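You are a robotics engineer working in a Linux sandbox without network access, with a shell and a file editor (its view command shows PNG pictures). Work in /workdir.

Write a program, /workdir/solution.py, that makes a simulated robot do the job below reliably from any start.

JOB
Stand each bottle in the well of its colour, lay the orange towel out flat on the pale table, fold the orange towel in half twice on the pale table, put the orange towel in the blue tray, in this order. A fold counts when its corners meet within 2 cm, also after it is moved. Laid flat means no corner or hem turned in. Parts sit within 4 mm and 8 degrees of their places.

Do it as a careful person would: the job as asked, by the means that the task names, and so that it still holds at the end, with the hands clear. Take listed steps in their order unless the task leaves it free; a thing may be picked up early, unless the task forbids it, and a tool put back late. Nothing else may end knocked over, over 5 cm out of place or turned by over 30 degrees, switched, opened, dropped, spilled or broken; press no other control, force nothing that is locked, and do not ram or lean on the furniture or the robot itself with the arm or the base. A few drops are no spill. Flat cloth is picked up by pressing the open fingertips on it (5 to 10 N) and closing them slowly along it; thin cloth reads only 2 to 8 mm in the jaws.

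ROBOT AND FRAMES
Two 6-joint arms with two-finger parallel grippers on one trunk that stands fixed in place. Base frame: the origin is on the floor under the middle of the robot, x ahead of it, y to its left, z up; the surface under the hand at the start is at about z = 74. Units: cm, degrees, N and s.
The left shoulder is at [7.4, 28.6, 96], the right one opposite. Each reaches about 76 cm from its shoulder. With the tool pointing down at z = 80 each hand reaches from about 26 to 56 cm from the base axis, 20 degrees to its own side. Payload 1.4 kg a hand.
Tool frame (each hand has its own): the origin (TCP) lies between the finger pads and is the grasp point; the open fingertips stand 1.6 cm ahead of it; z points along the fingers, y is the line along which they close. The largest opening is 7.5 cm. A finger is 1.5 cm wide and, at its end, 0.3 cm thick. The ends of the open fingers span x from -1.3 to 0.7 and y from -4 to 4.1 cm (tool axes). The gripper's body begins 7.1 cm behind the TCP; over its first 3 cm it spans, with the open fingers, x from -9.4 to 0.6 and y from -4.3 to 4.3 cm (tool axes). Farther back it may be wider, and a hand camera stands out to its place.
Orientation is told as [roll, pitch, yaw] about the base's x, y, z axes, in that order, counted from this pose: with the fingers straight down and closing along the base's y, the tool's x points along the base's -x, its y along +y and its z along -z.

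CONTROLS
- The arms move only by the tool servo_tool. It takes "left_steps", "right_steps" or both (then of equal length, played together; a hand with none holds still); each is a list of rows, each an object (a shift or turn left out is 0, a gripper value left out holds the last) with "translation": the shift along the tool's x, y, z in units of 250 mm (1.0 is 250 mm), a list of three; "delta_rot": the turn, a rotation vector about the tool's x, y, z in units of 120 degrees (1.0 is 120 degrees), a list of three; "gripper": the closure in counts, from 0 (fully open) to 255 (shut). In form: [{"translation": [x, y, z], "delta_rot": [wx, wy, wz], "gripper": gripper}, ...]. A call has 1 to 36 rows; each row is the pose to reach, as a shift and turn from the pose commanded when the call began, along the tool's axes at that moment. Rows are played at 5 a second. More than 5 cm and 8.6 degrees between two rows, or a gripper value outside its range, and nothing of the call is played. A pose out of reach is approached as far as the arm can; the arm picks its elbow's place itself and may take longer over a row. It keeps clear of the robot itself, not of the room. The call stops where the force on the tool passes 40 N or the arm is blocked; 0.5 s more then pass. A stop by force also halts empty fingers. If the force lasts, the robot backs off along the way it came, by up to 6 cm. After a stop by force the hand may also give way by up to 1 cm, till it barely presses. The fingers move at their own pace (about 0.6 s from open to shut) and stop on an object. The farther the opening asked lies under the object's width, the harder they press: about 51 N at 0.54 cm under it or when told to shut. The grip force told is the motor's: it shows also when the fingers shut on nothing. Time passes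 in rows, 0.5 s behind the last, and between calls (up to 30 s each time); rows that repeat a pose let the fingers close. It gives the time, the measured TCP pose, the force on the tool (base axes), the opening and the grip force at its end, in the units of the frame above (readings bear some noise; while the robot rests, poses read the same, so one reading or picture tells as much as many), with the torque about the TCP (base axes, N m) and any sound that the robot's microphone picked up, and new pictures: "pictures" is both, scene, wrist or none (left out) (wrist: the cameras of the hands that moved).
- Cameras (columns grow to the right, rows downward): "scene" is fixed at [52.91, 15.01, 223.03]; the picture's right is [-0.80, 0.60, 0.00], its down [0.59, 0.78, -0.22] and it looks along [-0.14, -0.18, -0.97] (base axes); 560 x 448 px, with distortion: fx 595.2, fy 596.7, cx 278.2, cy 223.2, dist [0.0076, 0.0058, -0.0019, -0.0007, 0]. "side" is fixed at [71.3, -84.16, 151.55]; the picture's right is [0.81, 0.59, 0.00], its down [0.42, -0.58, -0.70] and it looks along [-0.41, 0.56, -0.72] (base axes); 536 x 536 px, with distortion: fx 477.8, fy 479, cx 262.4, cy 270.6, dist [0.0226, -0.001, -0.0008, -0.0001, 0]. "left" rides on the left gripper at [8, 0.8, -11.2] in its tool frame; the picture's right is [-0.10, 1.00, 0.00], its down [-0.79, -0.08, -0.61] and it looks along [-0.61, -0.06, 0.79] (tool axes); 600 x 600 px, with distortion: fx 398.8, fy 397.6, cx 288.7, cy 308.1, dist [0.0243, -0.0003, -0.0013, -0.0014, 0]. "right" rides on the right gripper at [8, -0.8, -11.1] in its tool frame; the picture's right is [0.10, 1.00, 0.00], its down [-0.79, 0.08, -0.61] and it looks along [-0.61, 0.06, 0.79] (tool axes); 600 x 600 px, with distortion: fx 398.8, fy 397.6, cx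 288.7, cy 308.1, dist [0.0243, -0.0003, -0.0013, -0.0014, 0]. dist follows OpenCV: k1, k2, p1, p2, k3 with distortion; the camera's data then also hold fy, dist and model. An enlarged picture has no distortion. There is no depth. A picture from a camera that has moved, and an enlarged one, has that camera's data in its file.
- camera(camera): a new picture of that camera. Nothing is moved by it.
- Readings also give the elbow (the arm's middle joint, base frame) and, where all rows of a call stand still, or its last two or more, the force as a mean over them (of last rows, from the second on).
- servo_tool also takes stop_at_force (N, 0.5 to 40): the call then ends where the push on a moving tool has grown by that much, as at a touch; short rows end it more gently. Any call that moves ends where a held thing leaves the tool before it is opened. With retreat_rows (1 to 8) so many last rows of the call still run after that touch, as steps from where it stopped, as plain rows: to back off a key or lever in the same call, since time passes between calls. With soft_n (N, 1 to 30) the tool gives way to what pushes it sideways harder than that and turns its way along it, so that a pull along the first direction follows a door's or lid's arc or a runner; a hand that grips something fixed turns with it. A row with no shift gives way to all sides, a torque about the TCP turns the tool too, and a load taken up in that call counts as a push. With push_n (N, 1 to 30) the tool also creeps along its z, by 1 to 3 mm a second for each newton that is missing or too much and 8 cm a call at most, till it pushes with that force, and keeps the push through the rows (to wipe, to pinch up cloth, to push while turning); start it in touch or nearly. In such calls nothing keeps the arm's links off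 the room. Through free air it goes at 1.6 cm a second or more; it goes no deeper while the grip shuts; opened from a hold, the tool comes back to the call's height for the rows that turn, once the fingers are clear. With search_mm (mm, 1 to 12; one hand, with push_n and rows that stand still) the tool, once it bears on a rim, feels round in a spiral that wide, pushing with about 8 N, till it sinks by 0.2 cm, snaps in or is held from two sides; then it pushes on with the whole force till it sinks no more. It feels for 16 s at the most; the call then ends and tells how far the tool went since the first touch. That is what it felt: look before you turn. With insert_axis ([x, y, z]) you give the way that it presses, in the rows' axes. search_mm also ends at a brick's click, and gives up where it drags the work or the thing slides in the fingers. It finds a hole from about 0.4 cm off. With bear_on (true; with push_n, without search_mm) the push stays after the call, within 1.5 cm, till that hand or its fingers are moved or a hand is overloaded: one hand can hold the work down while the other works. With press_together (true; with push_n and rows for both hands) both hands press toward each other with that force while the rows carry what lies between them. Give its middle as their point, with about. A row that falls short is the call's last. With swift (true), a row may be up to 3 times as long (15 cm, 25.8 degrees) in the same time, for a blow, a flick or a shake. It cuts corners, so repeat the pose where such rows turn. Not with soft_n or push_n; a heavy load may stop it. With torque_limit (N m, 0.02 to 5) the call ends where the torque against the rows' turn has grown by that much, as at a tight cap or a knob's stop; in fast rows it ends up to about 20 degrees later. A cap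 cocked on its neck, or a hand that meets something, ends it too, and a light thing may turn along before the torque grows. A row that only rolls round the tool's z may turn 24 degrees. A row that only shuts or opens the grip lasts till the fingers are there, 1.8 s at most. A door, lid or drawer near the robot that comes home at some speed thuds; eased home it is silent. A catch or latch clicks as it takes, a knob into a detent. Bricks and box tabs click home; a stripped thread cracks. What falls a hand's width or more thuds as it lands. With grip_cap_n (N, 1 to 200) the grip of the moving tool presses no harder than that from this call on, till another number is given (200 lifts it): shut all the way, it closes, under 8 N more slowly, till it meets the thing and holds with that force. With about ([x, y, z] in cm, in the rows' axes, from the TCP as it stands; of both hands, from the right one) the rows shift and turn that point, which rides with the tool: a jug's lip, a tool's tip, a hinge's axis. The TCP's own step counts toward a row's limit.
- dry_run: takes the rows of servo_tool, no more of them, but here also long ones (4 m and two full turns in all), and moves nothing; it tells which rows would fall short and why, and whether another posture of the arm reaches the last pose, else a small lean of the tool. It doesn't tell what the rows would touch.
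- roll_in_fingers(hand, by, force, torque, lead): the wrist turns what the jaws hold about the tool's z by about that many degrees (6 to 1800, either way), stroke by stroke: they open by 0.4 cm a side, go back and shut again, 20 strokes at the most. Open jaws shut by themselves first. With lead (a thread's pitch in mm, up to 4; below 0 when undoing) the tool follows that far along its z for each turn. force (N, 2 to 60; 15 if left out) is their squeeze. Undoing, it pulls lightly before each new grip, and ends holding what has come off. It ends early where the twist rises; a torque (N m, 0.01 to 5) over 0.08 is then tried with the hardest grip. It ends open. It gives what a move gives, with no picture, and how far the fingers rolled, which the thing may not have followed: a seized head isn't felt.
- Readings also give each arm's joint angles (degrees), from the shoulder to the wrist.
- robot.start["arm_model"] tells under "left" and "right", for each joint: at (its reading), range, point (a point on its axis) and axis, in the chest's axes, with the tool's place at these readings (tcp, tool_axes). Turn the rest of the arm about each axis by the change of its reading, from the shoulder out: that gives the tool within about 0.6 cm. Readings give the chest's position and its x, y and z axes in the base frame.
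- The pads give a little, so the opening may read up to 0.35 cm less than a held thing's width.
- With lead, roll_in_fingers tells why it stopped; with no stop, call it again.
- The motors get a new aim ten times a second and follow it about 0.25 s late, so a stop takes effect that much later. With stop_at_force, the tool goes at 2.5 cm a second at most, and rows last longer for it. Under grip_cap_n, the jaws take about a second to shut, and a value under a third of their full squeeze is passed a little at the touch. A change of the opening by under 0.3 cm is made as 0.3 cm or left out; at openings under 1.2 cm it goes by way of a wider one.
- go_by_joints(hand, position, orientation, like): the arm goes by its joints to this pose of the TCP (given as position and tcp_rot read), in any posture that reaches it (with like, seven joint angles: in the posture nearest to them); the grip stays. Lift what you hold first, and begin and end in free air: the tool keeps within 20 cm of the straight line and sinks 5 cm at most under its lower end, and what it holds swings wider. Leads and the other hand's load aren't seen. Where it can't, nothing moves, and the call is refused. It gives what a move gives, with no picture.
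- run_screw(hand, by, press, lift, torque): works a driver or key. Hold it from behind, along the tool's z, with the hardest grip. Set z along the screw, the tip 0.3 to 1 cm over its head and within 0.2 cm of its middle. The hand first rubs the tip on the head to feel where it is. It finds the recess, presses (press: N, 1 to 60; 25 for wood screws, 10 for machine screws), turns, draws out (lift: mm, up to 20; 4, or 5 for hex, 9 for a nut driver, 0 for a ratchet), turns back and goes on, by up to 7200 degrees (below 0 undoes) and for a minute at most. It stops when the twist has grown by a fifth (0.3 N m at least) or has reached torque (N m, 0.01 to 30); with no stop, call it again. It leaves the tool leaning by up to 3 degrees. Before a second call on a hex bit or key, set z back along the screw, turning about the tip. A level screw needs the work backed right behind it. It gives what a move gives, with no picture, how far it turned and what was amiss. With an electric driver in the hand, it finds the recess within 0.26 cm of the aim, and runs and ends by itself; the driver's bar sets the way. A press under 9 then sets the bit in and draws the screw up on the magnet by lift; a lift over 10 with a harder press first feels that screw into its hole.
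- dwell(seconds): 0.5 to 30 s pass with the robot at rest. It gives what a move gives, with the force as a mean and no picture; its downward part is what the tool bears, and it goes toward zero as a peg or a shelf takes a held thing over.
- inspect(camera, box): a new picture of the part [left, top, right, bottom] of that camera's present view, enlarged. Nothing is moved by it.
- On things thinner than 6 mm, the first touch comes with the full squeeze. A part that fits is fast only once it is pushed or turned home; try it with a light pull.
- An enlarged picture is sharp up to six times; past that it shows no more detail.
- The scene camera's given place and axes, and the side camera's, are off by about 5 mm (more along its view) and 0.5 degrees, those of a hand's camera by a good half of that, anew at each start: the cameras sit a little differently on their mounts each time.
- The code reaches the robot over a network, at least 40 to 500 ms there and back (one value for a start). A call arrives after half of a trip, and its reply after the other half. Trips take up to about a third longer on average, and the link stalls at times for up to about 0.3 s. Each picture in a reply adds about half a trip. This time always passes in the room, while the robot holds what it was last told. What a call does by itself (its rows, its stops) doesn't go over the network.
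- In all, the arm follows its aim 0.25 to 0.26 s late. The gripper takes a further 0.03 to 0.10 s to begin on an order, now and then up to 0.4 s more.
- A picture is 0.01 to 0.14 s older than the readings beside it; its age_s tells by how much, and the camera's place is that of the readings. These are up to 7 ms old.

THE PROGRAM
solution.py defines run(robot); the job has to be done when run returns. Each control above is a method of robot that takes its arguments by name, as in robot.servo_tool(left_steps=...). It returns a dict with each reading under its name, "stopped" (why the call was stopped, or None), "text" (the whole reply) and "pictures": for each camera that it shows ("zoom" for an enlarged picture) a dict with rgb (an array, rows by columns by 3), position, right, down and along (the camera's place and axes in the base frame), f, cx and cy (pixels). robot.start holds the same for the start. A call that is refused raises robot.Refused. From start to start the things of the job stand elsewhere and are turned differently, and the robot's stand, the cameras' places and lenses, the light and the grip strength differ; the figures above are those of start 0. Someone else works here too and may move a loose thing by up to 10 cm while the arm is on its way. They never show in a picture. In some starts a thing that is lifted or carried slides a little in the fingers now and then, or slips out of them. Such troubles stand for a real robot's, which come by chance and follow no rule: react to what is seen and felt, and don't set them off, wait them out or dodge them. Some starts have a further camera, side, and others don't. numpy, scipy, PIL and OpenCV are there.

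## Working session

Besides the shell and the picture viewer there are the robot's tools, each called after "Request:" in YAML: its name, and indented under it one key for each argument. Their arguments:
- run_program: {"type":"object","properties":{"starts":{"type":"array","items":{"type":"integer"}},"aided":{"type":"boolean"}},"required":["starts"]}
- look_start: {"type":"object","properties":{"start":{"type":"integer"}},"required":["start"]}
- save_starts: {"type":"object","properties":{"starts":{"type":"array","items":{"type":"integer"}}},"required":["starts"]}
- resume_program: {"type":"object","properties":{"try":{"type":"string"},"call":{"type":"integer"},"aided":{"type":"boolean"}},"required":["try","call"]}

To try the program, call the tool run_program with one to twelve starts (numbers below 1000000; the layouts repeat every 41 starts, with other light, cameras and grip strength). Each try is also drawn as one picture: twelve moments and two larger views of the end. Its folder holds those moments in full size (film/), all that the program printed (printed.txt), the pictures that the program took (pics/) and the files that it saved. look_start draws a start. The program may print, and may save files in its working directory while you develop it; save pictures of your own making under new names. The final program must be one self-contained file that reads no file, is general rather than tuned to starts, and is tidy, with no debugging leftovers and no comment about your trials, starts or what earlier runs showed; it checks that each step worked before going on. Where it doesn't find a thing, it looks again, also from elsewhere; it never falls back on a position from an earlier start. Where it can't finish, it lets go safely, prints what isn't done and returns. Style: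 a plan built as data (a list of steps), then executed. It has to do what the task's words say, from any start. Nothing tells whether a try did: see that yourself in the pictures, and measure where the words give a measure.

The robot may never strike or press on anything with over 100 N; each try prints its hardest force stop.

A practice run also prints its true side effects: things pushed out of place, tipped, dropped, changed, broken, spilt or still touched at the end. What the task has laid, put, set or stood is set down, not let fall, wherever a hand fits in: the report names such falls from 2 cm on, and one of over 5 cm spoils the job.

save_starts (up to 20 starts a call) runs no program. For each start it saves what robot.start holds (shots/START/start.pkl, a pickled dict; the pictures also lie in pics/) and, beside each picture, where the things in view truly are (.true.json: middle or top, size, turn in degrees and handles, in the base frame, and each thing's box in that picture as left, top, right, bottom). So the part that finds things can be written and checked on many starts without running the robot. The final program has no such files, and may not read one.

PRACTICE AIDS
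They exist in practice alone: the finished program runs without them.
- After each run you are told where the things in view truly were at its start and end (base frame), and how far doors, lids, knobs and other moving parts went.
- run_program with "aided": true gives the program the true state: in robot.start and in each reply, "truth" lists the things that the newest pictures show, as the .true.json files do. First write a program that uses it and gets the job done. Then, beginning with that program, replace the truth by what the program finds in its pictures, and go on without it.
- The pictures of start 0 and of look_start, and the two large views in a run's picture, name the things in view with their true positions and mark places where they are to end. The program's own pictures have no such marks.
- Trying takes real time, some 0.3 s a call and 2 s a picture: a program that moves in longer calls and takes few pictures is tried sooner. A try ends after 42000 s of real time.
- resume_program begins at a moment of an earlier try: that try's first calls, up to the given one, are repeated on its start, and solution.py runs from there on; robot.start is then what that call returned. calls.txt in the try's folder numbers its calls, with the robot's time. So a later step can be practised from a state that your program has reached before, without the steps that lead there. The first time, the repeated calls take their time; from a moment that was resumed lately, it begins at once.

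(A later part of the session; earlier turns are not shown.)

View /workdir/viz/a.jpg

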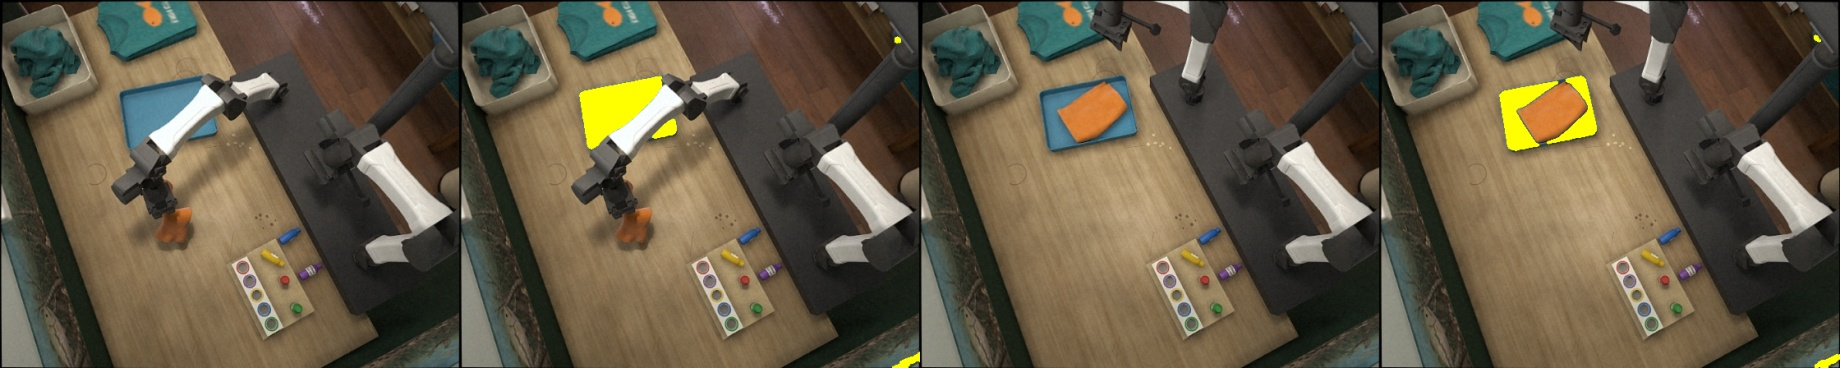

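```bash
cd /workdir && python3 - <<'E'
import sys; sys.path.insert(0,'dev')
from ed import *
fn('p4_see','find_tray','''def find_tray(view, hidden):
    region = hull_mask(view.rgb.shape, view.pixel(TABLE.corners()))
    scale = view.K[0, 0] / (view.pose.p[2] - TABLE_Z)
    parts = patches(morph(coloured(view, "pale blue") & region, cv2.MORPH_OPEN, 2), 12 * scale ** 2)
    if not parts or parts[0].sum() < 80 * scale ** 2:
        raise Trouble("the blue tray is not in sight")
    # An arm or the towel may cut the tray's picture in pieces.
    middles = [np.argwhere(part).mean(0) / scale for part in parts]
    mask = np.any([part for part, at in zip(parts, middles) if norm(at - middles[0]) < 32], axis=0)
    trace = view.point(np.argwhere(mask)[:, ::-1], TABLE_Z + TRAY_SIZE[2])
    middle, _, yaw = cv2.minAreaRect(trace[:, :2].astype(np.float32))
    misfit, pose = min((fit_outline(view, mask, TRAY, frame(at_height(middle, TABLE_Z), facing),
                                    np.array([20, 20, 0, 0, 0, 60]), hidden | coloured(view, "orange"))
                        for facing in (0, yaw, yaw + 90)), key=lambda fit: fit[0])
    dbg("tray", misfit, pose.p, bearing(pose.R[:, 0]))  #dbg
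    if misfit > 0.8:
        raise Trouble("the blue tray cannot be made out")
    return frame(pose.p, (bearing(pose.R[:, 0]) + 90) % 180 - 90)
''')
sub('p4_see','self.tray_shift, self.misses, self.shaken = 0.0, 0, False','self.tray_shift, self.misses, self.shaken, self.packet_facing = 0.0, 0, False, 0.0')
fn('p8_towel','slip_out','')
fn('p8_towel','put_in_tray','''def take_spine(rig, room, spine):
    """Nip the folded towel's second crease like a book's spine; gives the hand's yaw to it.

    A deeper bite would take in more of the upper half than of the lower, and drag it askew.
    """
    hand, obstacles, widths = "right", room.obstacles(), np.r_[np.arange(6.5, 1.2, -0.5), 0]
    pinch = Pinch(placed(spine, [2.0, -0.5, 5.8]), bearing(spine.R[:, 0]), widths[0], 56.0)
    stowed = Pose(room.tray.p + 6 * UP, room.tray.R @ turn("yz", [pinch.tilt, 90]))
    cost, poses = plan_pinches(rig, {hand: pinch}, obstacles, 4, {hand: joined(stowed, inverted(spine))})
    dbg("spine", cost, yaw_of(poses[hand].R), poses[hand].R[:, 2])  #dbg
    if np.isinf(cost):
        raise Trouble("the folded towel is out of reach")
    hover(rig, poses, obstacles, pinch.opening)
    confirm_towel(rig, hand, spine.p + 1.5 * UP)
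    descend(rig, hand, poses[hand], 0.2)
    aim = rig.arms[hand].aim
    rig.move({hand: [closed_to(pinch, aim, max(width, 1)) for width in widths]}, opening=widths)
    check_hold(rig, [hand])
    dbg_hold(rig)  #dbg
    return yaw_to_cloth(pinch, aim)


def put_in_tray(rig, room):
    """Tow the folded towel over the tray's rim by its spine: hanging free would fan out its corners."""
    corners = fit_sheet(room.towel).corners
    spine = max((edge_between(corners[k - 1], corners[k]) for k in range(4)),
                key=lambda edge: edge.R[:, 0] @ heading(room.packet_facing))
    yaw = take_spine(rig, room, spine)
    middle = Pose(placed(spine, [7.3, 0, 0]), spine.R)

    def towed(line, ahead, height, tilt):
        R = line.R @ attitude(yaw, 0, -np.sign(yaw) * tilt)
        return {"right": Pose(placed(line, [ahead - 5.8, -0.5, height]), R)}, 12

    for _ in range(3):
        tray = room.tray
        goal = frame(tray.p, 90 + 0.65 * bearing(tray.R[:, 0]))
        way, twist = placed(goal, [25, 0, 0]) - middle.p, turn_vector(goal.R @ middle.R.T)
        # The towel is pulled as early in its turn as can be, and pushed as late.
        frames = [Pose(middle.p + np.minimum(share * way, share ** 2 * way),
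                       turn_by(share * twist) @ middle.R) for share in np.linspace(0, 1, 5)]
        room.packet_facing, middle = 60, frames[-1]
        carry(rig, [towed(line, 0, 2.6, 20) for line in frames], room.obstacles(), speed=5)
        survey_tray(rig, room)
        if norm(room.tray.p - tray.p) < 2:
            break
    obstacles, room.packet_facing = room.obstacles(but=["tray"]) + tray_walls(room.tray), 90
    carry(rig, [towed(goal, *place) for place in ((21.3, 9, 10), (15, 9.5, 6), (9, 8.5, 6))],
          obstacles, speed=7)
    dbg_side(rig, 18)  #dbg
    carry(rig, [towed(goal, *place) for place in ((3.5, 6.5, 6), (0, 2.6, 10))], obstacles, speed=7)
    dbg_side(rig, 18)  #dbg
    rig.set_jaws(["right"], [1.5, 2.5, 3.5, 4.5])
    survey_towel(rig, room, 4 * LAYER)
''')
sub('p7_cloth','''def plan_pinches(''','''def closed_to(pinch, pose, width):
    """The pose at which jaws that have closed to this width keep to the anchor and to the table."""
    return shifted(pose, to_inner_finger(pinch, pose.R) * [1, 1, -1] * (pinch.opening - width) / 2)


def plan_pinches(''')
sub('p7_cloth','''        pose, inner = poses[hand], to_inner_finger(pinch, poses[hand].R)
''','''        pose = poses[hand]
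''')
sub('p7_cloth','''        way = [shifted(pose, inner * [1, 1, -1] * (pinch.opening - width) / 2
                       + 0.12 * (1 - k % 2) * pose.R[:, 0]) for k, width in enumerate(widths)]
''','''        way = [shifted(closed_to(pinch, pose, width), 0.12 * (1 - k % 2) * pose.R[:, 0])
               for k, width in enumerate(widths)]
''')
fn('p8_towel','survey_tray','''def survey_tray(rig, room):
    for _ in range(3):
        view = rig.look(TABLE.corners())
        with contextlib.suppress(Trouble):
            room.tray = find_tray(view, behind_arms(rig, view.table_points()))
            break
    return view
''')
sub('p8_towel','((6, 27), 0.6)','((6, 27), 0.9)')
E
python3 dev/build.py tt && dev/w.sh; V=1 python3 dev/w1.py 0 3 9 | grep -A28 "spine" | cut -c1-120 | grep -E "spine|carry"
```

```text
2315 lines
spine 0.0 -80.99999999999999 [ 0.82  0.13 -0.56]
  carry [('r', array([ 43.99, -10.6 ,  76.6 ]), array([0., 0., 0.]))] 0.5111242202711486
  carry [('r', array([ 39.2 , -15.92,  76.6 ]), array([0., 0., 0.]))] 0.10322766551862453
  carry [('r', array([ 35.2 , -20.61,  76.6 ]), array([0., 0., 0.]))] 0.0913066145776796
  carry [('r', array([ 31.68, -24.42,  76.6 ]), array([0., 0., 0.]))] 0.080349456337528
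  carry [('r', array([ 28.23, -27.22,  76.6 ]), array([0., 0., 0.]))] 0.8019011030980381
  carry [('r', array([ 29.18, -30.8 ,  83.  ]), array([0., 0., 0.]))] 0.03068008799909656
  carry [('r', array([ 30.81, -36.88,  83.5 ]), array([0., 0., 0.]))] 0.015556478070461536
  carry [('r', array([ 32.36, -42.68,  82.5 ]), array([0., 0., 0.]))] 0.019890241614722082
  carry [('r', array([ 33.78, -47.99,  80.5 ]), array([0., 0., 0.]))] 0.01768837878867842
  carry [('r', array([ 34.68, -51.37,  76.6 ]), array([0., 0., 0.]))] 0.02099095901543561
  carry [('l', array([ 45.77, -22.63,  91.  ]), array([ -0., -15.,  15.]))] 0.6308604417959865
  carry [('l', array([36.5 , -6.86, 98.  ]), array([-15., -15., -15.])), ('r', array([ 35.04, -27.81,  98.  ]), array([ 
  carry [('l', array([ 36.5 ,  -6.86, 116.  ]), array([-15., -45., -30.])), ('r', array([ 35.04, -27.81, 116.  ]), array
  carry [('l', array([ 26.  ,  -6.48, 119.5 ]), array([-15., -45., -45.])), ('r', array([ 24.59, -26.73, 119.5 ]), array
  carry [('l', array([ 27.5 ,  -6.58, 118.5 ]), array([-15., -45., -45.])), ('r', array([ 26.08, -26.84, 118.5 ]), array
  carry [('l', array([ 42.46,  -7.63, 111.5 ]), array([-15., -45., -30.])), ('r', array([ 41.05, -27.88, 111.5 ]), array
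  carry [('l', array([ 50.44,  -8.19, 102.  ]), array([-15., -45., -15.])), ('r', array([ 49.03, -28.44, 102.  ]), array
  carry [('l', array([57.43, -8.68, 91.  ]), array([-15., -45., -15.])), ('r', array([ 56.01, -28.93,  91.  ]), array([ 
  carry [('l', array([61.42, -8.95, 79.  ]), array([-15., -45., -15.])), ('r', array([ 60.  , -29.21,  79.  ]), array([ 
  carry [('l', array([ 43.4, -14.9,  91. ]), array([0., 0., 0.]))] 0.13136135681743202
  carry [('l', array([36.5 , -6.86, 98.  ]), array([-15., -30.,   0.])), ('r', array([ 35.04, -27.81,  98.  ]), array([ 
  carry [('l', array([ 36.5 ,  -6.86, 116.  ]), array([-30., -45., -15.])), ('r', array([ 35.04, -27.81, 116.  ]), array
spine 0.07199365972705199 -92.19234910081526 [ 0.83 -0.09 -0.56]
  carry [('r', array([ 43.85, -18.92,  76.6 ]), array([0., 0., 0.]))] 0.542651596245862
  carry [('r', array([ 44.64, -23.72,  76.6 ]), array([0., 0., 0.]))] 0.07316182407696907
  carry [('r', array([ 46.62, -28.29,  76.6 ]), array([0., 0., 0.]))] 0.08262010702107095
  carry [('r', array([ 49.67, -32.48,  76.6 ]), array([0., 0., 0.]))] 0.11147164726149952
  carry [('r', array([ 53.66, -36.17,  76.6 ]), array([0., 0., 0.]))] 0.2310725427574002
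  carry [('r', array([ 52.58, -39.71,  83.  ]), array([  0., -15.,  -0.]))] 1.6870328617144716
  carry [('r', array([ 50.75, -45.74,  83.5 ]), array([ -0., -15.,   0.]))] 1.5695104789380736
  carry [('r', array([ 49.01, -51.48,  82.5 ]), array([ -0., -15.,   0.]))] 1.5724621867182635
  carry [('r', array([ 47.41, -56.75,  80.5 ]), array([ -0., -15.,   0.]))] 1.5741294382771562
  carry [('r', array([ 46.39, -60.09,  76.6 ]), array([  0., -15.,  -0.]))] 1.5821484847047482
  carry [('l', array([ 39.07, -21.53,  91.  ]), array([ -0., -15.,  -0.]))] 0.34377762683401086
  carry [('l', array([35., -7., 98.]), array([-15.,  -0.,  -0.])), ('r', array([ 35., -28.,  98.]), array([ 15., -15.,  
  carry [('l', array([ 35.,  -7., 116.]), array([-30., -30., -30.])), ('r', array([ 35., -28., 116.]), array([  0., -45.
  carry [('l', array([ 24.5 ,  -7.35, 119.5 ]), array([-30., -30., -45.])), ('r', array([ 24.5 , -27.65, 119.5 ]), array
  carry [('l', array([ 26.  ,  -7.35, 118.5 ]), array([-30., -30., -45.])), ('r', array([ 26.  , -27.65, 118.5 ]), array
  carry [('l', array([ 41.  ,  -7.35, 111.5 ]), array([  0., -45., -30.])), ('r', array([ 41.  , -27.65, 111.5 ]), array
  carry [('l', array([ 49.  ,  -7.35, 102.  ]), array([-15., -30., -30.])), ('r', array([ 49.  , -27.65, 102.  ]), array
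  carry [('l', array([56.  , -7.35, 91.  ]), array([-15., -30., -30.])), ('r', array([ 56.  , -27.65,  91.  ]), array([ 
  carry [('l', array([60.  , -7.35, 79.  ]), array([-15., -30., -15.])), ('r', array([ 60.  , -27.65,  79.  ]), array([ 
  carry [('l', array([ 42.44, -14.54,  91.  ]), array([0., 0., 0.]))] 0.13109915153088839
  carry [('l', array([35., -7., 98.]), array([-15., -30.,  -0.])), ('r', array([ 35., -28.,  98.]), array([ 15., -15.,  
  carry [('l', array([ 35.,  -7., 116.]), array([-30., -45., -15.])), ('r', array([ 35., -28., 116.]), array([  0., -45.
spine 0.15152934046753308 91.80765089918474 [ 0.83 -0.03 -0.56]
  carry [('r', array([ 43.17, -18.51,  76.6 ]), array([0., 0., 0.]))] 0.4507134925140286
  carry [('r', array([ 39.45, -24.99,  76.6 ]), array([0., 0., 0.]))] 0.3654481211512684
  carry [('r', array([ 36.64, -30.82,  76.6 ]), array([  0.,  -0., -30.]))] 8.076575649046005
  carry [('r', array([ 34.38, -35.68,  76.6 ]), array([ 15., -15.,  30.]))] 14.83488843438925
  carry [('r', array([ 32.21, -39.43,  76.6 ]), array([15., -0., 15.]))] 3.1820170187572434
  carry [('r', array([ 33.24, -42.98,  83.  ]), array([15., -0., 15.]))] 3.1545045257594384
  carry [('r', array([ 35.01, -49.03,  83.5 ]), array([ 0.,  0., 15.]))] 1.852446725955075
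  carry [('r', array([ 36.68, -54.79,  82.5 ]), array([ 0.,  0., 15.]))] 1.5916195339296662
  carry [('r', array([ 38.22, -60.07,  80.5 ]), array([ 0.,  0., 15.]))] 1.5962519321072957
  carry [('r', array([ 39.2 , -63.43,  76.6 ]), array([0., 0., 0.]))] 1.3250109108582229
```

```bash
cd /workdir && python3 - <<'E'
import sys; sys.path.insert(0,'dev')
from ed import *
sub('p8_towel','''    stowed = Pose(room.tray.p + 6 * UP, room.tray.R @ turn("yz", [pinch.tilt, 90]))
    cost, poses = plan_pinches(rig, {hand: pinch}, obstacles, 4, {hand: joined(stowed, inverted(spine))})
''','''    later = Pose(spine.p + [0, -15, 5], turn("yz", [pinch.tilt, 60]))
    cost, poses = plan_pinches(rig, {hand: pinch}, obstacles, 4, {hand: joined(later, inverted(spine))})
''')
fn('p8_towel','has_size','''def has_size(room, across, ahead):
    """Whether the towel is a neat rectangle whose sides are within these bounds."""
    sheet = fit_sheet(room.towel)
    least, most = np.transpose(2 * [across, ahead])
    return sheet.ragged < 1.6 and np.all((least < sheet.sides) & (sheet.sides < most))
''')
fn('p8_towel','is_turned','''def is_turned(room):
    return has_size(room, HALF_LENGTH, WHOLE_WIDTH)
''')
fn('p8_towel','is_halved','''def is_halved(room):
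    return has_size(room, WHOLE_WIDTH, HALF_LENGTH) or is_turned(room)
''')
fn('p8_towel','is_quartered','''def is_quartered(room):
    return has_size(room, HALF_LENGTH, HALF_WIDTH) or has_size(room, HALF_WIDTH, HALF_LENGTH)
''')
fn('p8_towel','is_stowed','''def is_stowed(room):
    inside = np.all(abs(local(room.tray, room.towel.points))[:, :2] < TRAY_SIZE[:2] / 2)
    return inside and is_quartered(room)
''')
sub('p8_towel','''folding and putting away

''','''folding and putting away

WHOLE_WIDTH, HALF_LENGTH, HALF_WIDTH = (28.3, 31.6), (20.6, 23.5), (12.8, 16.0)


''')
E
python3 dev/build.py tt && dev/w.sh; for s in 9 10 23 4; do V=1 python3 dev/w1.py $s | grep -A28 "spine" | grep -E "spine|carry" | awk '{printf "%s ", ($1=="spine")?$3:substr($NF,1,4)}'; echo; done; cat dev/k.sh
```

```text
2319 lines
-88.19234910081528 0.56 0.13 0.12 0.10 0.07 0.01 0.01 0.03 0.04 1.58 
-81.80765089918474 1.04 0.11 0.11 0.11 0.10 0.01 0.01 0.02 1.58 1.59 
-92.19234910081526 0.57 0.07 0.07 0.07 0.07 0.02 0.01 0.01 0.01 0.04 
-85.0 0.56 0.07 0.07 0.08 0.08 0.02 0.00 0.01 0.01 0.01 
#!/bin/bash
# k.sh RUNNO: steps and towel states
for d in /workdir/runs/$1*; do echo "== $(basename $d)"; grep -A1 -E 'TOWEL' $d/log.txt | grep TRUE > /tmp/_t; grep -E 'STEP|TROUBLE|TOWEL|tray moved' -n $d/log.txt > /tmp/_a; grep -n -A1 TOWEL $d/log.txt | grep TRUE | sed -E 's/^([0-9]+)-.* top/\1:        top/' >> /tmp/_a; sort -n /tmp/_a | cut -d: -f2- | sed -E 's/np.float64//g; s/ +/ /g; s/\[ /[/g' | awk '/^ top/{printf "%s",$0;next}{printf "\n%s",$0}' | cut -c1-230; echo; grep -A8 Traceback $d/printed.txt; done
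```

```bash
cd /workdir; python3 dev/build.py tt
```

```text
2319 lines
```

Request:
run_program:
  starts: [2,7,12,16,19,23,25,27]
  aided: true

```text
start 2: the program ran to its end; ended at 207 s after 131 calls; force stops 1, the hardest at 46 N; side effects: none; picture: runs/050_start2/film.png
truly, at the start (base frame, cm): white bottle holder middle [46.1, 17.3, 76.3], turned -96.0 degrees; green treatment bottle middle [37.7, 18.7, 78.9], turned -87.0 degrees; blue treatment bottle middle [24.8, 32.8, 75.4], turned -86.0 degrees; yellow treatment bottle middle [38.3, 9.1, 78.9], turned 84.0 degrees; purple treatment bottle middle [25.3, 23.3, 75.4], turned -92.0 degrees; red treatment bottle middle [44.6, 33.3, 78.9], turned -111.0 degrees; orange towel middle [39.8, -19.7, 76.1], its own corners [[49.2, -21.7, 74.3], [44.4, -11.1, 74.3], [38.6, -7.0, 76.5], [25.6, -27.2, 74.5]], 30% lying open; pale table top [55.0, -29.2, 74.0], turned 90.0 degrees; towel tray top [39.4, -49.1, 74.4], turned -108.0 degrees; small project board middle [39.7, 21.2, 74.4], turned -86.0 degrees; blue tray middle [39.4, -49.1, 75.7], turned -108.0 degrees
truly, at the end (base frame, cm): white bottle holder middle [46.1, 17.3, 76.3], turned -96.0 degrees; green treatment bottle middle [37.7, 18.7, 78.9], turned -87.0 degrees; blue treatment bottle middle [24.8, 32.8, 75.4], turned -86.0 degrees; yellow treatment bottle middle [38.3, 9.1, 78.9], turned 84.0 degrees; purple treatment bottle middle [25.3, 23.3, 75.4], turned -92.0 degrees; red treatment bottle middle [44.6, 33.3, 78.9], turned -111.0 degrees; orange towel middle [52.8, -13.0, 74.6], its own corners [[59.1, -28.5, 78.5], [61.3, -1.1, 76.8], [36.1, 4.8, 74.3], [31.8, -24.2, 74.3]], 72% lying open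; pale table top [55.0, -29.2, 74.0], turned 90.0 degrees; towel tray top [39.4, -49.1, 74.4], turned -108.0 degrees; blue tray middle [39.4, -49.1, 75.7], turned -108.0 degrees; small project board middle [39.7, 21.2, 74.4], turned -86.0 degrees
lay the towel out flat: the left hand holds no cloth
[('make room for the towel', True), ('lay the towel out flat', False), ('fold the towel in half', False), ('turn the halved towel', False), ('fold the towel in half again', False), ('put the towel in the tray', False), ('put the tray back', True)] Counter({'lay the towel out flat': 4})

start 7: the program ran to its end; ended at 326 s after 166 calls; force stops 0; side effects: none; picture: runs/050_start7/film.png
truly, at the start (base frame, cm): white bottle holder middle [42.7, 35.1, 76.3], turned -106.0 degrees; green treatment bottle middle [45.7, 15.0, 78.9], turned -13.0 degrees; blue treatment bottle middle [23.2, 35.1, 75.4], turned -89.0 degrees; yellow treatment bottle middle [23.2, 19.1, 75.4], turned 93.0 degrees; purple treatment bottle middle [34.3, 10.3, 78.9], turned -41.0 degrees; red treatment bottle middle [32.0, 28.0, 78.9], turned -87.0 degrees; orange towel middle [42.6, -12.8, 76.1], its own corners [[52.1, -14.5, 74.3], [46.8, -3.7, 74.3], [40.5, 0.1, 76.6], [30.2, -21.7, 74.5]], 30% lying open; pale table top [55.0, -29.2, 74.0], turned 90.0 degrees; towel tray top [38.4, -48.6, 74.4], turned -89.0 degrees; small project board middle [37.8, 23.1, 74.4], turned -87.0 degrees; blue tray middle [38.4, -48.6, 75.7], turned -89.0 degrees
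truly, at the end (base frame, cm): white bottle holder middle [42.7, 35.1, 76.3], turned -106.0 degrees; green treatment bottle middle [45.7, 15.0, 78.9], turned -13.0 degrees; blue treatment bottle middle [23.2, 35.1, 75.4], turned -89.0 degrees; yellow treatment bottle middle [23.2, 19.1, 75.4], turned 93.0 degrees; purple treatment bottle middle [34.2, 10.3, 78.9], turned -41.0 degrees; red treatment bottle middle [32.0, 28.0, 78.9], turned -87.0 degrees; orange towel middle [46.8, -5.7, 75.7], its own corners [[33.6, -6.9, 74.3], [31.0, -6.1, 76.7], [57.7, -4.6, 76.4], [52.1, -17.3, 74.3]], 30% lying open; pale table top [55.0, -29.2, 74.0], turned 90.0 degrees; towel tray top [38.4, -48.6, 74.4], turned -89.0 degrees; blue tray middle [38.4, -48.6, 75.7], turned -89.0 degrees; small project board middle [37.8, 23.1, 74.4], turned -87.0 degrees
[('make room for the towel', True), ('lay the towel out flat', True), ('fold the towel in half', True), ('turn the halved towel', False), ('fold the towel in half again', False), ('put the towel in the tray', False), ('put the tray back', True)] Counter({'lay the towel out flat': 4, 'fold the towel in half': 1, 'turn the halved towel': 1})

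start 12: the program ran to its end; ended at 360 s after 198 calls; force stops 0; side effects: none; picture: runs/050_start12/film.png
truly, at the start (base frame, cm): white bottle holder middle [44.7, 19.0, 76.3], turned -92.0 degrees; green treatment bottle middle [34.0, 14.2, 78.9], turned -92.0 degrees; blue treatment bottle middle [35.8, 36.8, 75.4], turned -174.0 degrees; yellow treatment bottle middle [33.8, 9.0, 78.9], turned -92.0 degrees; purple treatment bottle middle [34.2, 19.4, 78.9], turned -92.0 degrees; red treatment bottle middle [25.9, 32.1, 75.4], turned -93.0 degrees; orange towel middle [43.6, -19.0, 76.2], its own corners [[52.9, -18.7, 74.3], [46.9, -7.7, 74.3], [40.5, -5.7, 74.7], [32.1, -26.5, 74.5]], 29% lying open; pale table top [55.0, -29.2, 74.0], turned 90.0 degrees; towel tray top [37.3, -43.7, 74.4], turned -111.0 degrees; blue tray middle [37.3, -43.7, 75.7], turned -111.0 degrees; small project board middle [39.7, 19.2, 74.4], turned -92.0 degrees
truly, at the end (base frame, cm): white bottle holder middle [44.7, 19.0, 76.3], turned -92.0 degrees; green treatment bottle middle [34.0, 14.2, 78.9], turned -92.0 degrees; blue treatment bottle middle [35.8, 36.8, 75.4], turned -174.0 degrees; yellow treatment bottle middle [33.8, 9.0, 78.9], turned -93.0 degrees; purple treatment bottle middle [34.2, 19.4, 78.9], turned -92.0 degrees; red treatment bottle middle [25.9, 32.1, 75.4], turned -93.0 degrees; orange towel middle [50.5, -14.7, 75.2], its own corners [[56.5, -24.6, 76.2], [56.9, -25.5, 74.6], [58.2, -24.8, 75.1], [56.7, -26.1, 76.1]], 26% lying open; pale table top [55.0, -29.2, 74.0], turned 90.0 degrees; towel tray top [36.8, -44.3, 74.4], turned -111.0 degrees; blue tray middle [36.8, -44.3, 75.7], turned -111.0 degrees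; small project board middle [39.7, 19.2, 74.4], turned -92.0 degrees
lay the towel out flat: the towel's corners are out of reach
put the towel in the tray: the towel is not where it was
put the towel in the tray: the towel is not where it was
[('make room for the towel', True), ('lay the towel out flat', True), ('fold the towel in half', True), ('turn the halved towel', True), ('fold the towel in half again', True), ('put the towel in the tray', False), ('put the tray back', True)] Counter({'lay the towel out flat': 4, 'put the towel in the tray': 2, 'make room for the towel': 1, 'fold the towel in half': 1, 'turn the halved towel': 1, 'fold the towel in half again': 1, 'put the tray back': 1})

start 16: the program ran to its end; ended at 297 s after 150 calls; force stops 0; side effects: none; picture: runs/050_start16/film.png
truly, at the start (base frame, cm): white bottle holder middle [44.4, 27.6, 76.3], turned -96.0 degrees; green treatment bottle middle [24.9, 21.9, 75.4], turned 84.0 degrees; blue treatment bottle middle [36.9, 38.2, 78.9], turned 95.0 degrees; yellow treatment bottle middle [36.0, 11.4, 75.4], turned -6.0 degrees; purple treatment bottle middle [25.0, 33.1, 75.4], turned -97.0 degrees; red treatment bottle middle [35.9, 27.7, 78.9], turned -109.0 degrees; orange towel middle [43.4, -6.2, 76.3], its own corners [[52.8, -7.5, 74.3], [47.9, 3.2, 74.3], [41.2, 6.9, 74.3], [31.7, -15.5, 74.4]], 29% lying open; pale table top [55.0, -24.2, 74.0], turned 90.0 degrees; towel tray top [44.2, -51.7, 74.4], turned -94.0 degrees; small project board middle [39.5, 28.2, 74.4], turned -96.0 degrees
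truly, at the end (base frame, cm): white bottle holder middle [44.4, 27.6, 76.3], turned -96.0 degrees; green treatment bottle middle [24.9, 21.9, 75.4], turned 84.0 degrees; blue treatment bottle middle [36.9, 38.2, 78.9], turned 95.0 degrees; yellow treatment bottle middle [36.0, 11.4, 75.4], turned -6.0 degrees; purple treatment bottle middle [25.0, 33.1, 75.4], turned -97.0 degrees; red treatment bottle middle [35.9, 27.7, 78.9], turned -109.0 degrees; orange towel middle [44.3, -50.7, 75.6], its own corners [[56.0, -44.3, 76.3], [55.1, -44.2, 75.5], [55.2, -44.6, 74.7], [55.6, -46.4, 77.7]], 27% lying open; pale table top [55.0, -24.2, 74.0], turned 90.0 degrees; towel tray top [44.2, -51.7, 74.4], turned -94.0 degrees; blue tray middle [44.2, -51.7, 75.7], turned -94.0 degrees; folded teal t-shirt middle [37.9, -86.9, 76.9], turned -89.0 degrees; folded teal t-shirt middle [39.6, -86.4, 74.9], turned -91.0 degrees; small project board middle [39.5, 28.2, 74.4], turned -96.0 degrees
[('make room for the towel', True), ('lay the towel out flat', True), ('fold the towel in half', True), ('turn the halved towel', True), ('fold the towel in half again', True), ('put the towel in the tray', True), ('put the tray back', True)] Counter({'lay the towel out flat': 2, 'fold the towel in half': 1, 'turn the halved towel': 1, 'fold the towel in half again': 1, 'put the towel in the tray': 1})

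start 19: the program ran to its end; ended at 336 s after 202 calls; force stops 0; side effects: none; picture: runs/050_start19/film.png
truly, at the start (base frame, cm): white bottle holder middle [39.9, 35.4, 76.3], turned 110.0 degrees; green treatment bottle middle [32.4, 27.6, 78.9], turned -84.0 degrees; blue treatment bottle middle [28.0, 43.0, 78.9], turned -161.0 degrees; yellow treatment bottle middle [33.0, 22.4, 78.9], turned -84.0 degrees; purple treatment bottle middle [31.9, 32.7, 78.9], turned -84.0 degrees; red treatment bottle middle [31.3, 37.9, 78.9], turned -84.0 degrees; orange towel middle [39.2, -9.4, 76.1], its own corners [[48.6, -11.6, 74.3], [43.7, -1.0, 74.3], [37.3, 3.9, 76.0], [25.1, -16.6, 74.5]], 31% lying open; pale table top [55.0, -19.2, 74.0], turned 90.0 degrees; towel tray top [43.2, -41.8, 74.4], turned -107.0 degrees; small project board middle [37.3, 33.3, 74.4], turned -84.0 degrees; blue tray middle [43.2, -41.8, 75.7], turned -107.0 degrees
truly, at the end (base frame, cm): white bottle holder middle [39.9, 35.4, 76.3], turned 110.0 degrees; green treatment bottle middle [32.4, 27.6, 78.9], turned -84.0 degrees; blue treatment bottle middle [28.0, 43.0, 78.9], turned -161.0 degrees; yellow treatment bottle middle [33.0, 22.4, 78.9], turned -84.0 degrees; purple treatment bottle middle [31.9, 32.7, 78.9], turned -84.0 degrees; red treatment bottle middle [31.3, 37.9, 78.9], turned -84.0 degrees; orange towel middle [45.3, -41.5, 75.6], its own corners [[56.2, -40.5, 76.6], [57.8, -39.4, 75.0], [57.8, -39.2, 75.5], [57.8, -38.5, 76.8]], 27% lying open; pale table top [55.0, -19.2, 74.0], turned 90.0 degrees; towel tray top [43.2, -41.8, 74.4], turned -107.0 degrees; blue tray middle [43.2, -41.8, 75.7], turned -107.0 degrees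; small project board middle [37.3, 33.3, 74.4], turned -84.0 degrees; folded teal t-shirt middle [37.9, -81.9, 76.9], turned -89.0 degrees; folded teal t-shirt middle [39.6, -81.4, 74.9], turned -91.0 degrees
[('make room for the towel', True), ('lay the towel out flat', True), ('fold the towel in half', True), ('turn the halved towel', True), ('fold the towel in half again', True), ('put the towel in the tray', True), ('put the tray back', True)] Counter({'lay the towel out flat': 4, 'fold the towel in half': 1, 'turn the halved towel': 1, 'fold the towel in half again': 1, 'put the towel in the tray': 1})

start 23: the program ran to its end; ended at 240 s after 126 calls; force stops 0; side effects: none; picture: runs/050_start23/film.png
truly, at the start (base frame, cm): white bottle holder middle [44.9, 12.0, 76.3], turned 101.0 degrees; green treatment bottle middle [24.0, 18.5, 75.4], turned 84.0 degrees; blue treatment bottle middle [34.3, 27.2, 78.9], turned 164.0 degrees; yellow treatment bottle middle [28.8, 11.3, 78.9], turned 88.0 degrees; purple treatment bottle middle [35.2, 13.5, 78.9], turned 137.0 degrees; red treatment bottle middle [23.3, 26.6, 75.4], turned -91.0 degrees; orange towel middle [47.0, -17.9, 76.4], its own corners [[56.3, -18.4, 74.3], [50.3, -8.3, 74.3], [41.7, -5.5, 76.6], [36.8, -27.6, 74.4]], 27% lying open; pale table top [55.0, -34.3, 74.0], turned 90.0 degrees; towel tray top [37.5, -57.2, 74.4], turned -109.0 degrees; small project board middle [37.8, 14.7, 74.4], turned -94.0 degrees; blue tray middle [37.5, -57.2, 75.7], turned -109.0 degrees
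truly, at the end (base frame, cm): white bottle holder middle [44.9, 12.0, 76.3], turned 101.0 degrees; green treatment bottle middle [24.0, 18.5, 75.4], turned 84.0 degrees; blue treatment bottle middle [34.3, 27.2, 78.9], turned 164.0 degrees; yellow treatment bottle middle [28.8, 11.3, 78.9], turned 88.0 degrees; purple treatment bottle middle [35.2, 13.5, 78.9], turned 137.0 degrees; red treatment bottle middle [23.3, 26.6, 75.4], turned -91.0 degrees; orange towel middle [40.0, -21.3, 74.6], its own corners [[27.6, -33.9, 75.2], [55.9, -30.0, 75.7], [56.2, -29.8, 74.3], [27.0, -34.4, 74.4]], 51% lying open; pale table top [55.0, -34.3, 74.0], turned 90.0 degrees; towel tray top [37.5, -57.2, 74.4], turned -109.0 degrees; blue tray middle [37.5, -57.2, 75.7], turned -109.0 degrees; small project board middle [37.8, 14.7, 74.4], turned -94.0 degrees
fold the towel in half again: the orange towel is not in sight
fold the towel in half again: the orange towel is not in sight
[('make room for the towel', True), ('lay the towel out flat', True), ('fold the towel in half', True), ('turn the halved towel', True), ('fold the towel in half again', False), ('put the towel in the tray', False), ('put the tray back', True)] Counter({'lay the towel out flat': 2, 'fold the towel in half again': 2, 'fold the towel in half': 1, 'turn the halved towel': 1})

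start 25: the program ran to its end; ended at 341 s after 204 calls; force stops 0; side effects: none; picture: runs/050_start25/film.png
truly, at the start (base frame, cm): white bottle holder middle [39.8, 26.2, 76.3], turned -88.0 degrees; green treatment bottle middle [30.5, 34.9, 78.9], turned -8.0 degrees; blue treatment bottle middle [21.0, 14.1, 75.4], turned -83.0 degrees; yellow treatment bottle middle [32.0, 15.0, 78.9], turned -72.0 degrees; purple treatment bottle middle [20.4, 27.3, 75.4], turned 93.0 degrees; red treatment bottle middle [30.0, 25.8, 78.9], turned 69.0 degrees; orange towel middle [33.2, -14.8, 76.2], its own corners [[42.5, -13.6, 74.3], [34.8, -4.2, 74.3], [26.6, -3.5, 77.4], [23.4, -24.1, 74.5]], 30% lying open; pale table top [50.0, -24.2, 74.0], turned 90.0 degrees; towel tray top [40.7, -44.9, 74.4], turned -103.0 degrees; small project board middle [34.8, 26.1, 74.4], turned -88.0 degrees; blue tray middle [40.7, -44.9, 75.7], turned -103.0 degrees
truly, at the end (base frame, cm): white bottle holder middle [39.8, 26.2, 76.3], turned -88.0 degrees; green treatment bottle middle [30.5, 34.9, 78.9], turned -8.0 degrees; blue treatment bottle middle [21.0, 14.1, 75.4], turned -83.0 degrees; yellow treatment bottle middle [31.9, 15.1, 78.9], turned -78.0 degrees; purple treatment bottle middle [20.4, 27.3, 75.4], turned 93.0 degrees; red treatment bottle middle [30.0, 25.8, 78.9], turned 69.0 degrees; orange towel middle [42.4, -43.5, 75.6], its own corners [[52.9, -40.5, 76.5], [54.7, -39.5, 75.0], [54.4, -39.0, 75.5], [54.7, -38.7, 76.3]], 27% lying open; pale table top [50.0, -24.2, 74.0], turned 90.0 degrees; towel tray top [40.7, -44.9, 74.4], turned -103.0 degrees; blue tray middle [40.7, -44.9, 75.7], turned -103.0 degrees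; small project board middle [34.8, 26.1, 74.4], turned -88.0 degrees
[('make room for the towel', True), ('lay the towel out flat', True), ('fold the towel in half', True), ('turn the halved towel', True), ('fold the towel in half again', True), ('put the towel in the tray', False), ('put the tray back', True)] Counter({'lay the towel out flat': 4, 'fold the towel in half': 1, 'turn the halved towel': 1, 'fold the towel in half again': 1, 'put the towel in the tray': 1})

start 27: the program ran to its end; ended at 448 s after 221 calls; force stops 0; side effects: none; picture: runs/050_start27/film.png
truly, at the start (base frame, cm): white bottle holder middle [44.4, 26.0, 76.3], turned -80.0 degrees; green treatment bottle middle [29.1, 31.2, 78.9], turned 153.0 degrees; blue treatment bottle middle [33.4, 50.6, 75.4], turned 0.0 degrees; yellow treatment bottle middle [31.9, 25.5, 78.9], turned 109.0 degrees; purple treatment bottle middle [23.8, 46.1, 75.4], turned 82.0 degrees; red treatment bottle middle [36.5, 35.4, 78.9], turned -89.0 degrees; orange towel middle [41.8, -8.2, 76.1], its own corners [[51.3, -9.9, 74.3], [45.9, 0.8, 74.3], [40.3, 4.2, 76.9], [29.7, -17.6, 74.4]], 29% lying open; pale table top [55.0, -19.2, 74.0], turned 90.0 degrees; towel tray top [37.2, -36.5, 74.4], turned -114.0 degrees; small project board middle [37.5, 32.0, 74.4], turned -90.0 degrees; blue tray middle [37.2, -36.5, 75.7], turned -114.0 degrees
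truly, at the end (base frame, cm): white bottle holder middle [44.4, 26.0, 76.3], turned -80.0 degrees; green treatment bottle middle [29.1, 31.2, 78.9], turned 153.0 degrees; blue treatment bottle middle [33.4, 50.6, 75.4], turned 0.0 degrees; yellow treatment bottle middle [31.9, 25.5, 78.9], turned 109.0 degrees; purple treatment bottle middle [23.8, 46.1, 75.4], turned 82.0 degrees; red treatment bottle middle [36.5, 35.4, 78.9], turned -89.0 degrees; orange towel middle [51.1, -6.1, 75.2], its own corners [[55.7, -16.2, 76.2], [56.0, -18.4, 74.9], [56.9, -17.2, 74.9], [56.8, -16.7, 76.2]], 27% lying open; pale table top [55.0, -19.2, 74.0], turned 90.0 degrees; towel tray top [37.3, -36.6, 74.4], turned -114.0 degrees; blue tray middle [37.3, -36.6, 75.7], turned -114.0 degrees
put the towel in the tray: the towel is not where it was
put the towel in the tray: the towel is not where it was
[('make room for the towel', True), ('lay the towel out flat', True), ('fold the towel in half', True), ('turn the halved towel', True), ('fold the towel in half again', True), ('put the towel in the tray', False), ('put the tray back', True)] Counter({'lay the towel out flat': 4, 'put the towel in the tray': 2, 'make room for the towel': 1, 'fold the towel in half': 1, 'turn the halved towel': 1, 'fold the towel in half again': 1, 'put the tray back': 1})
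```

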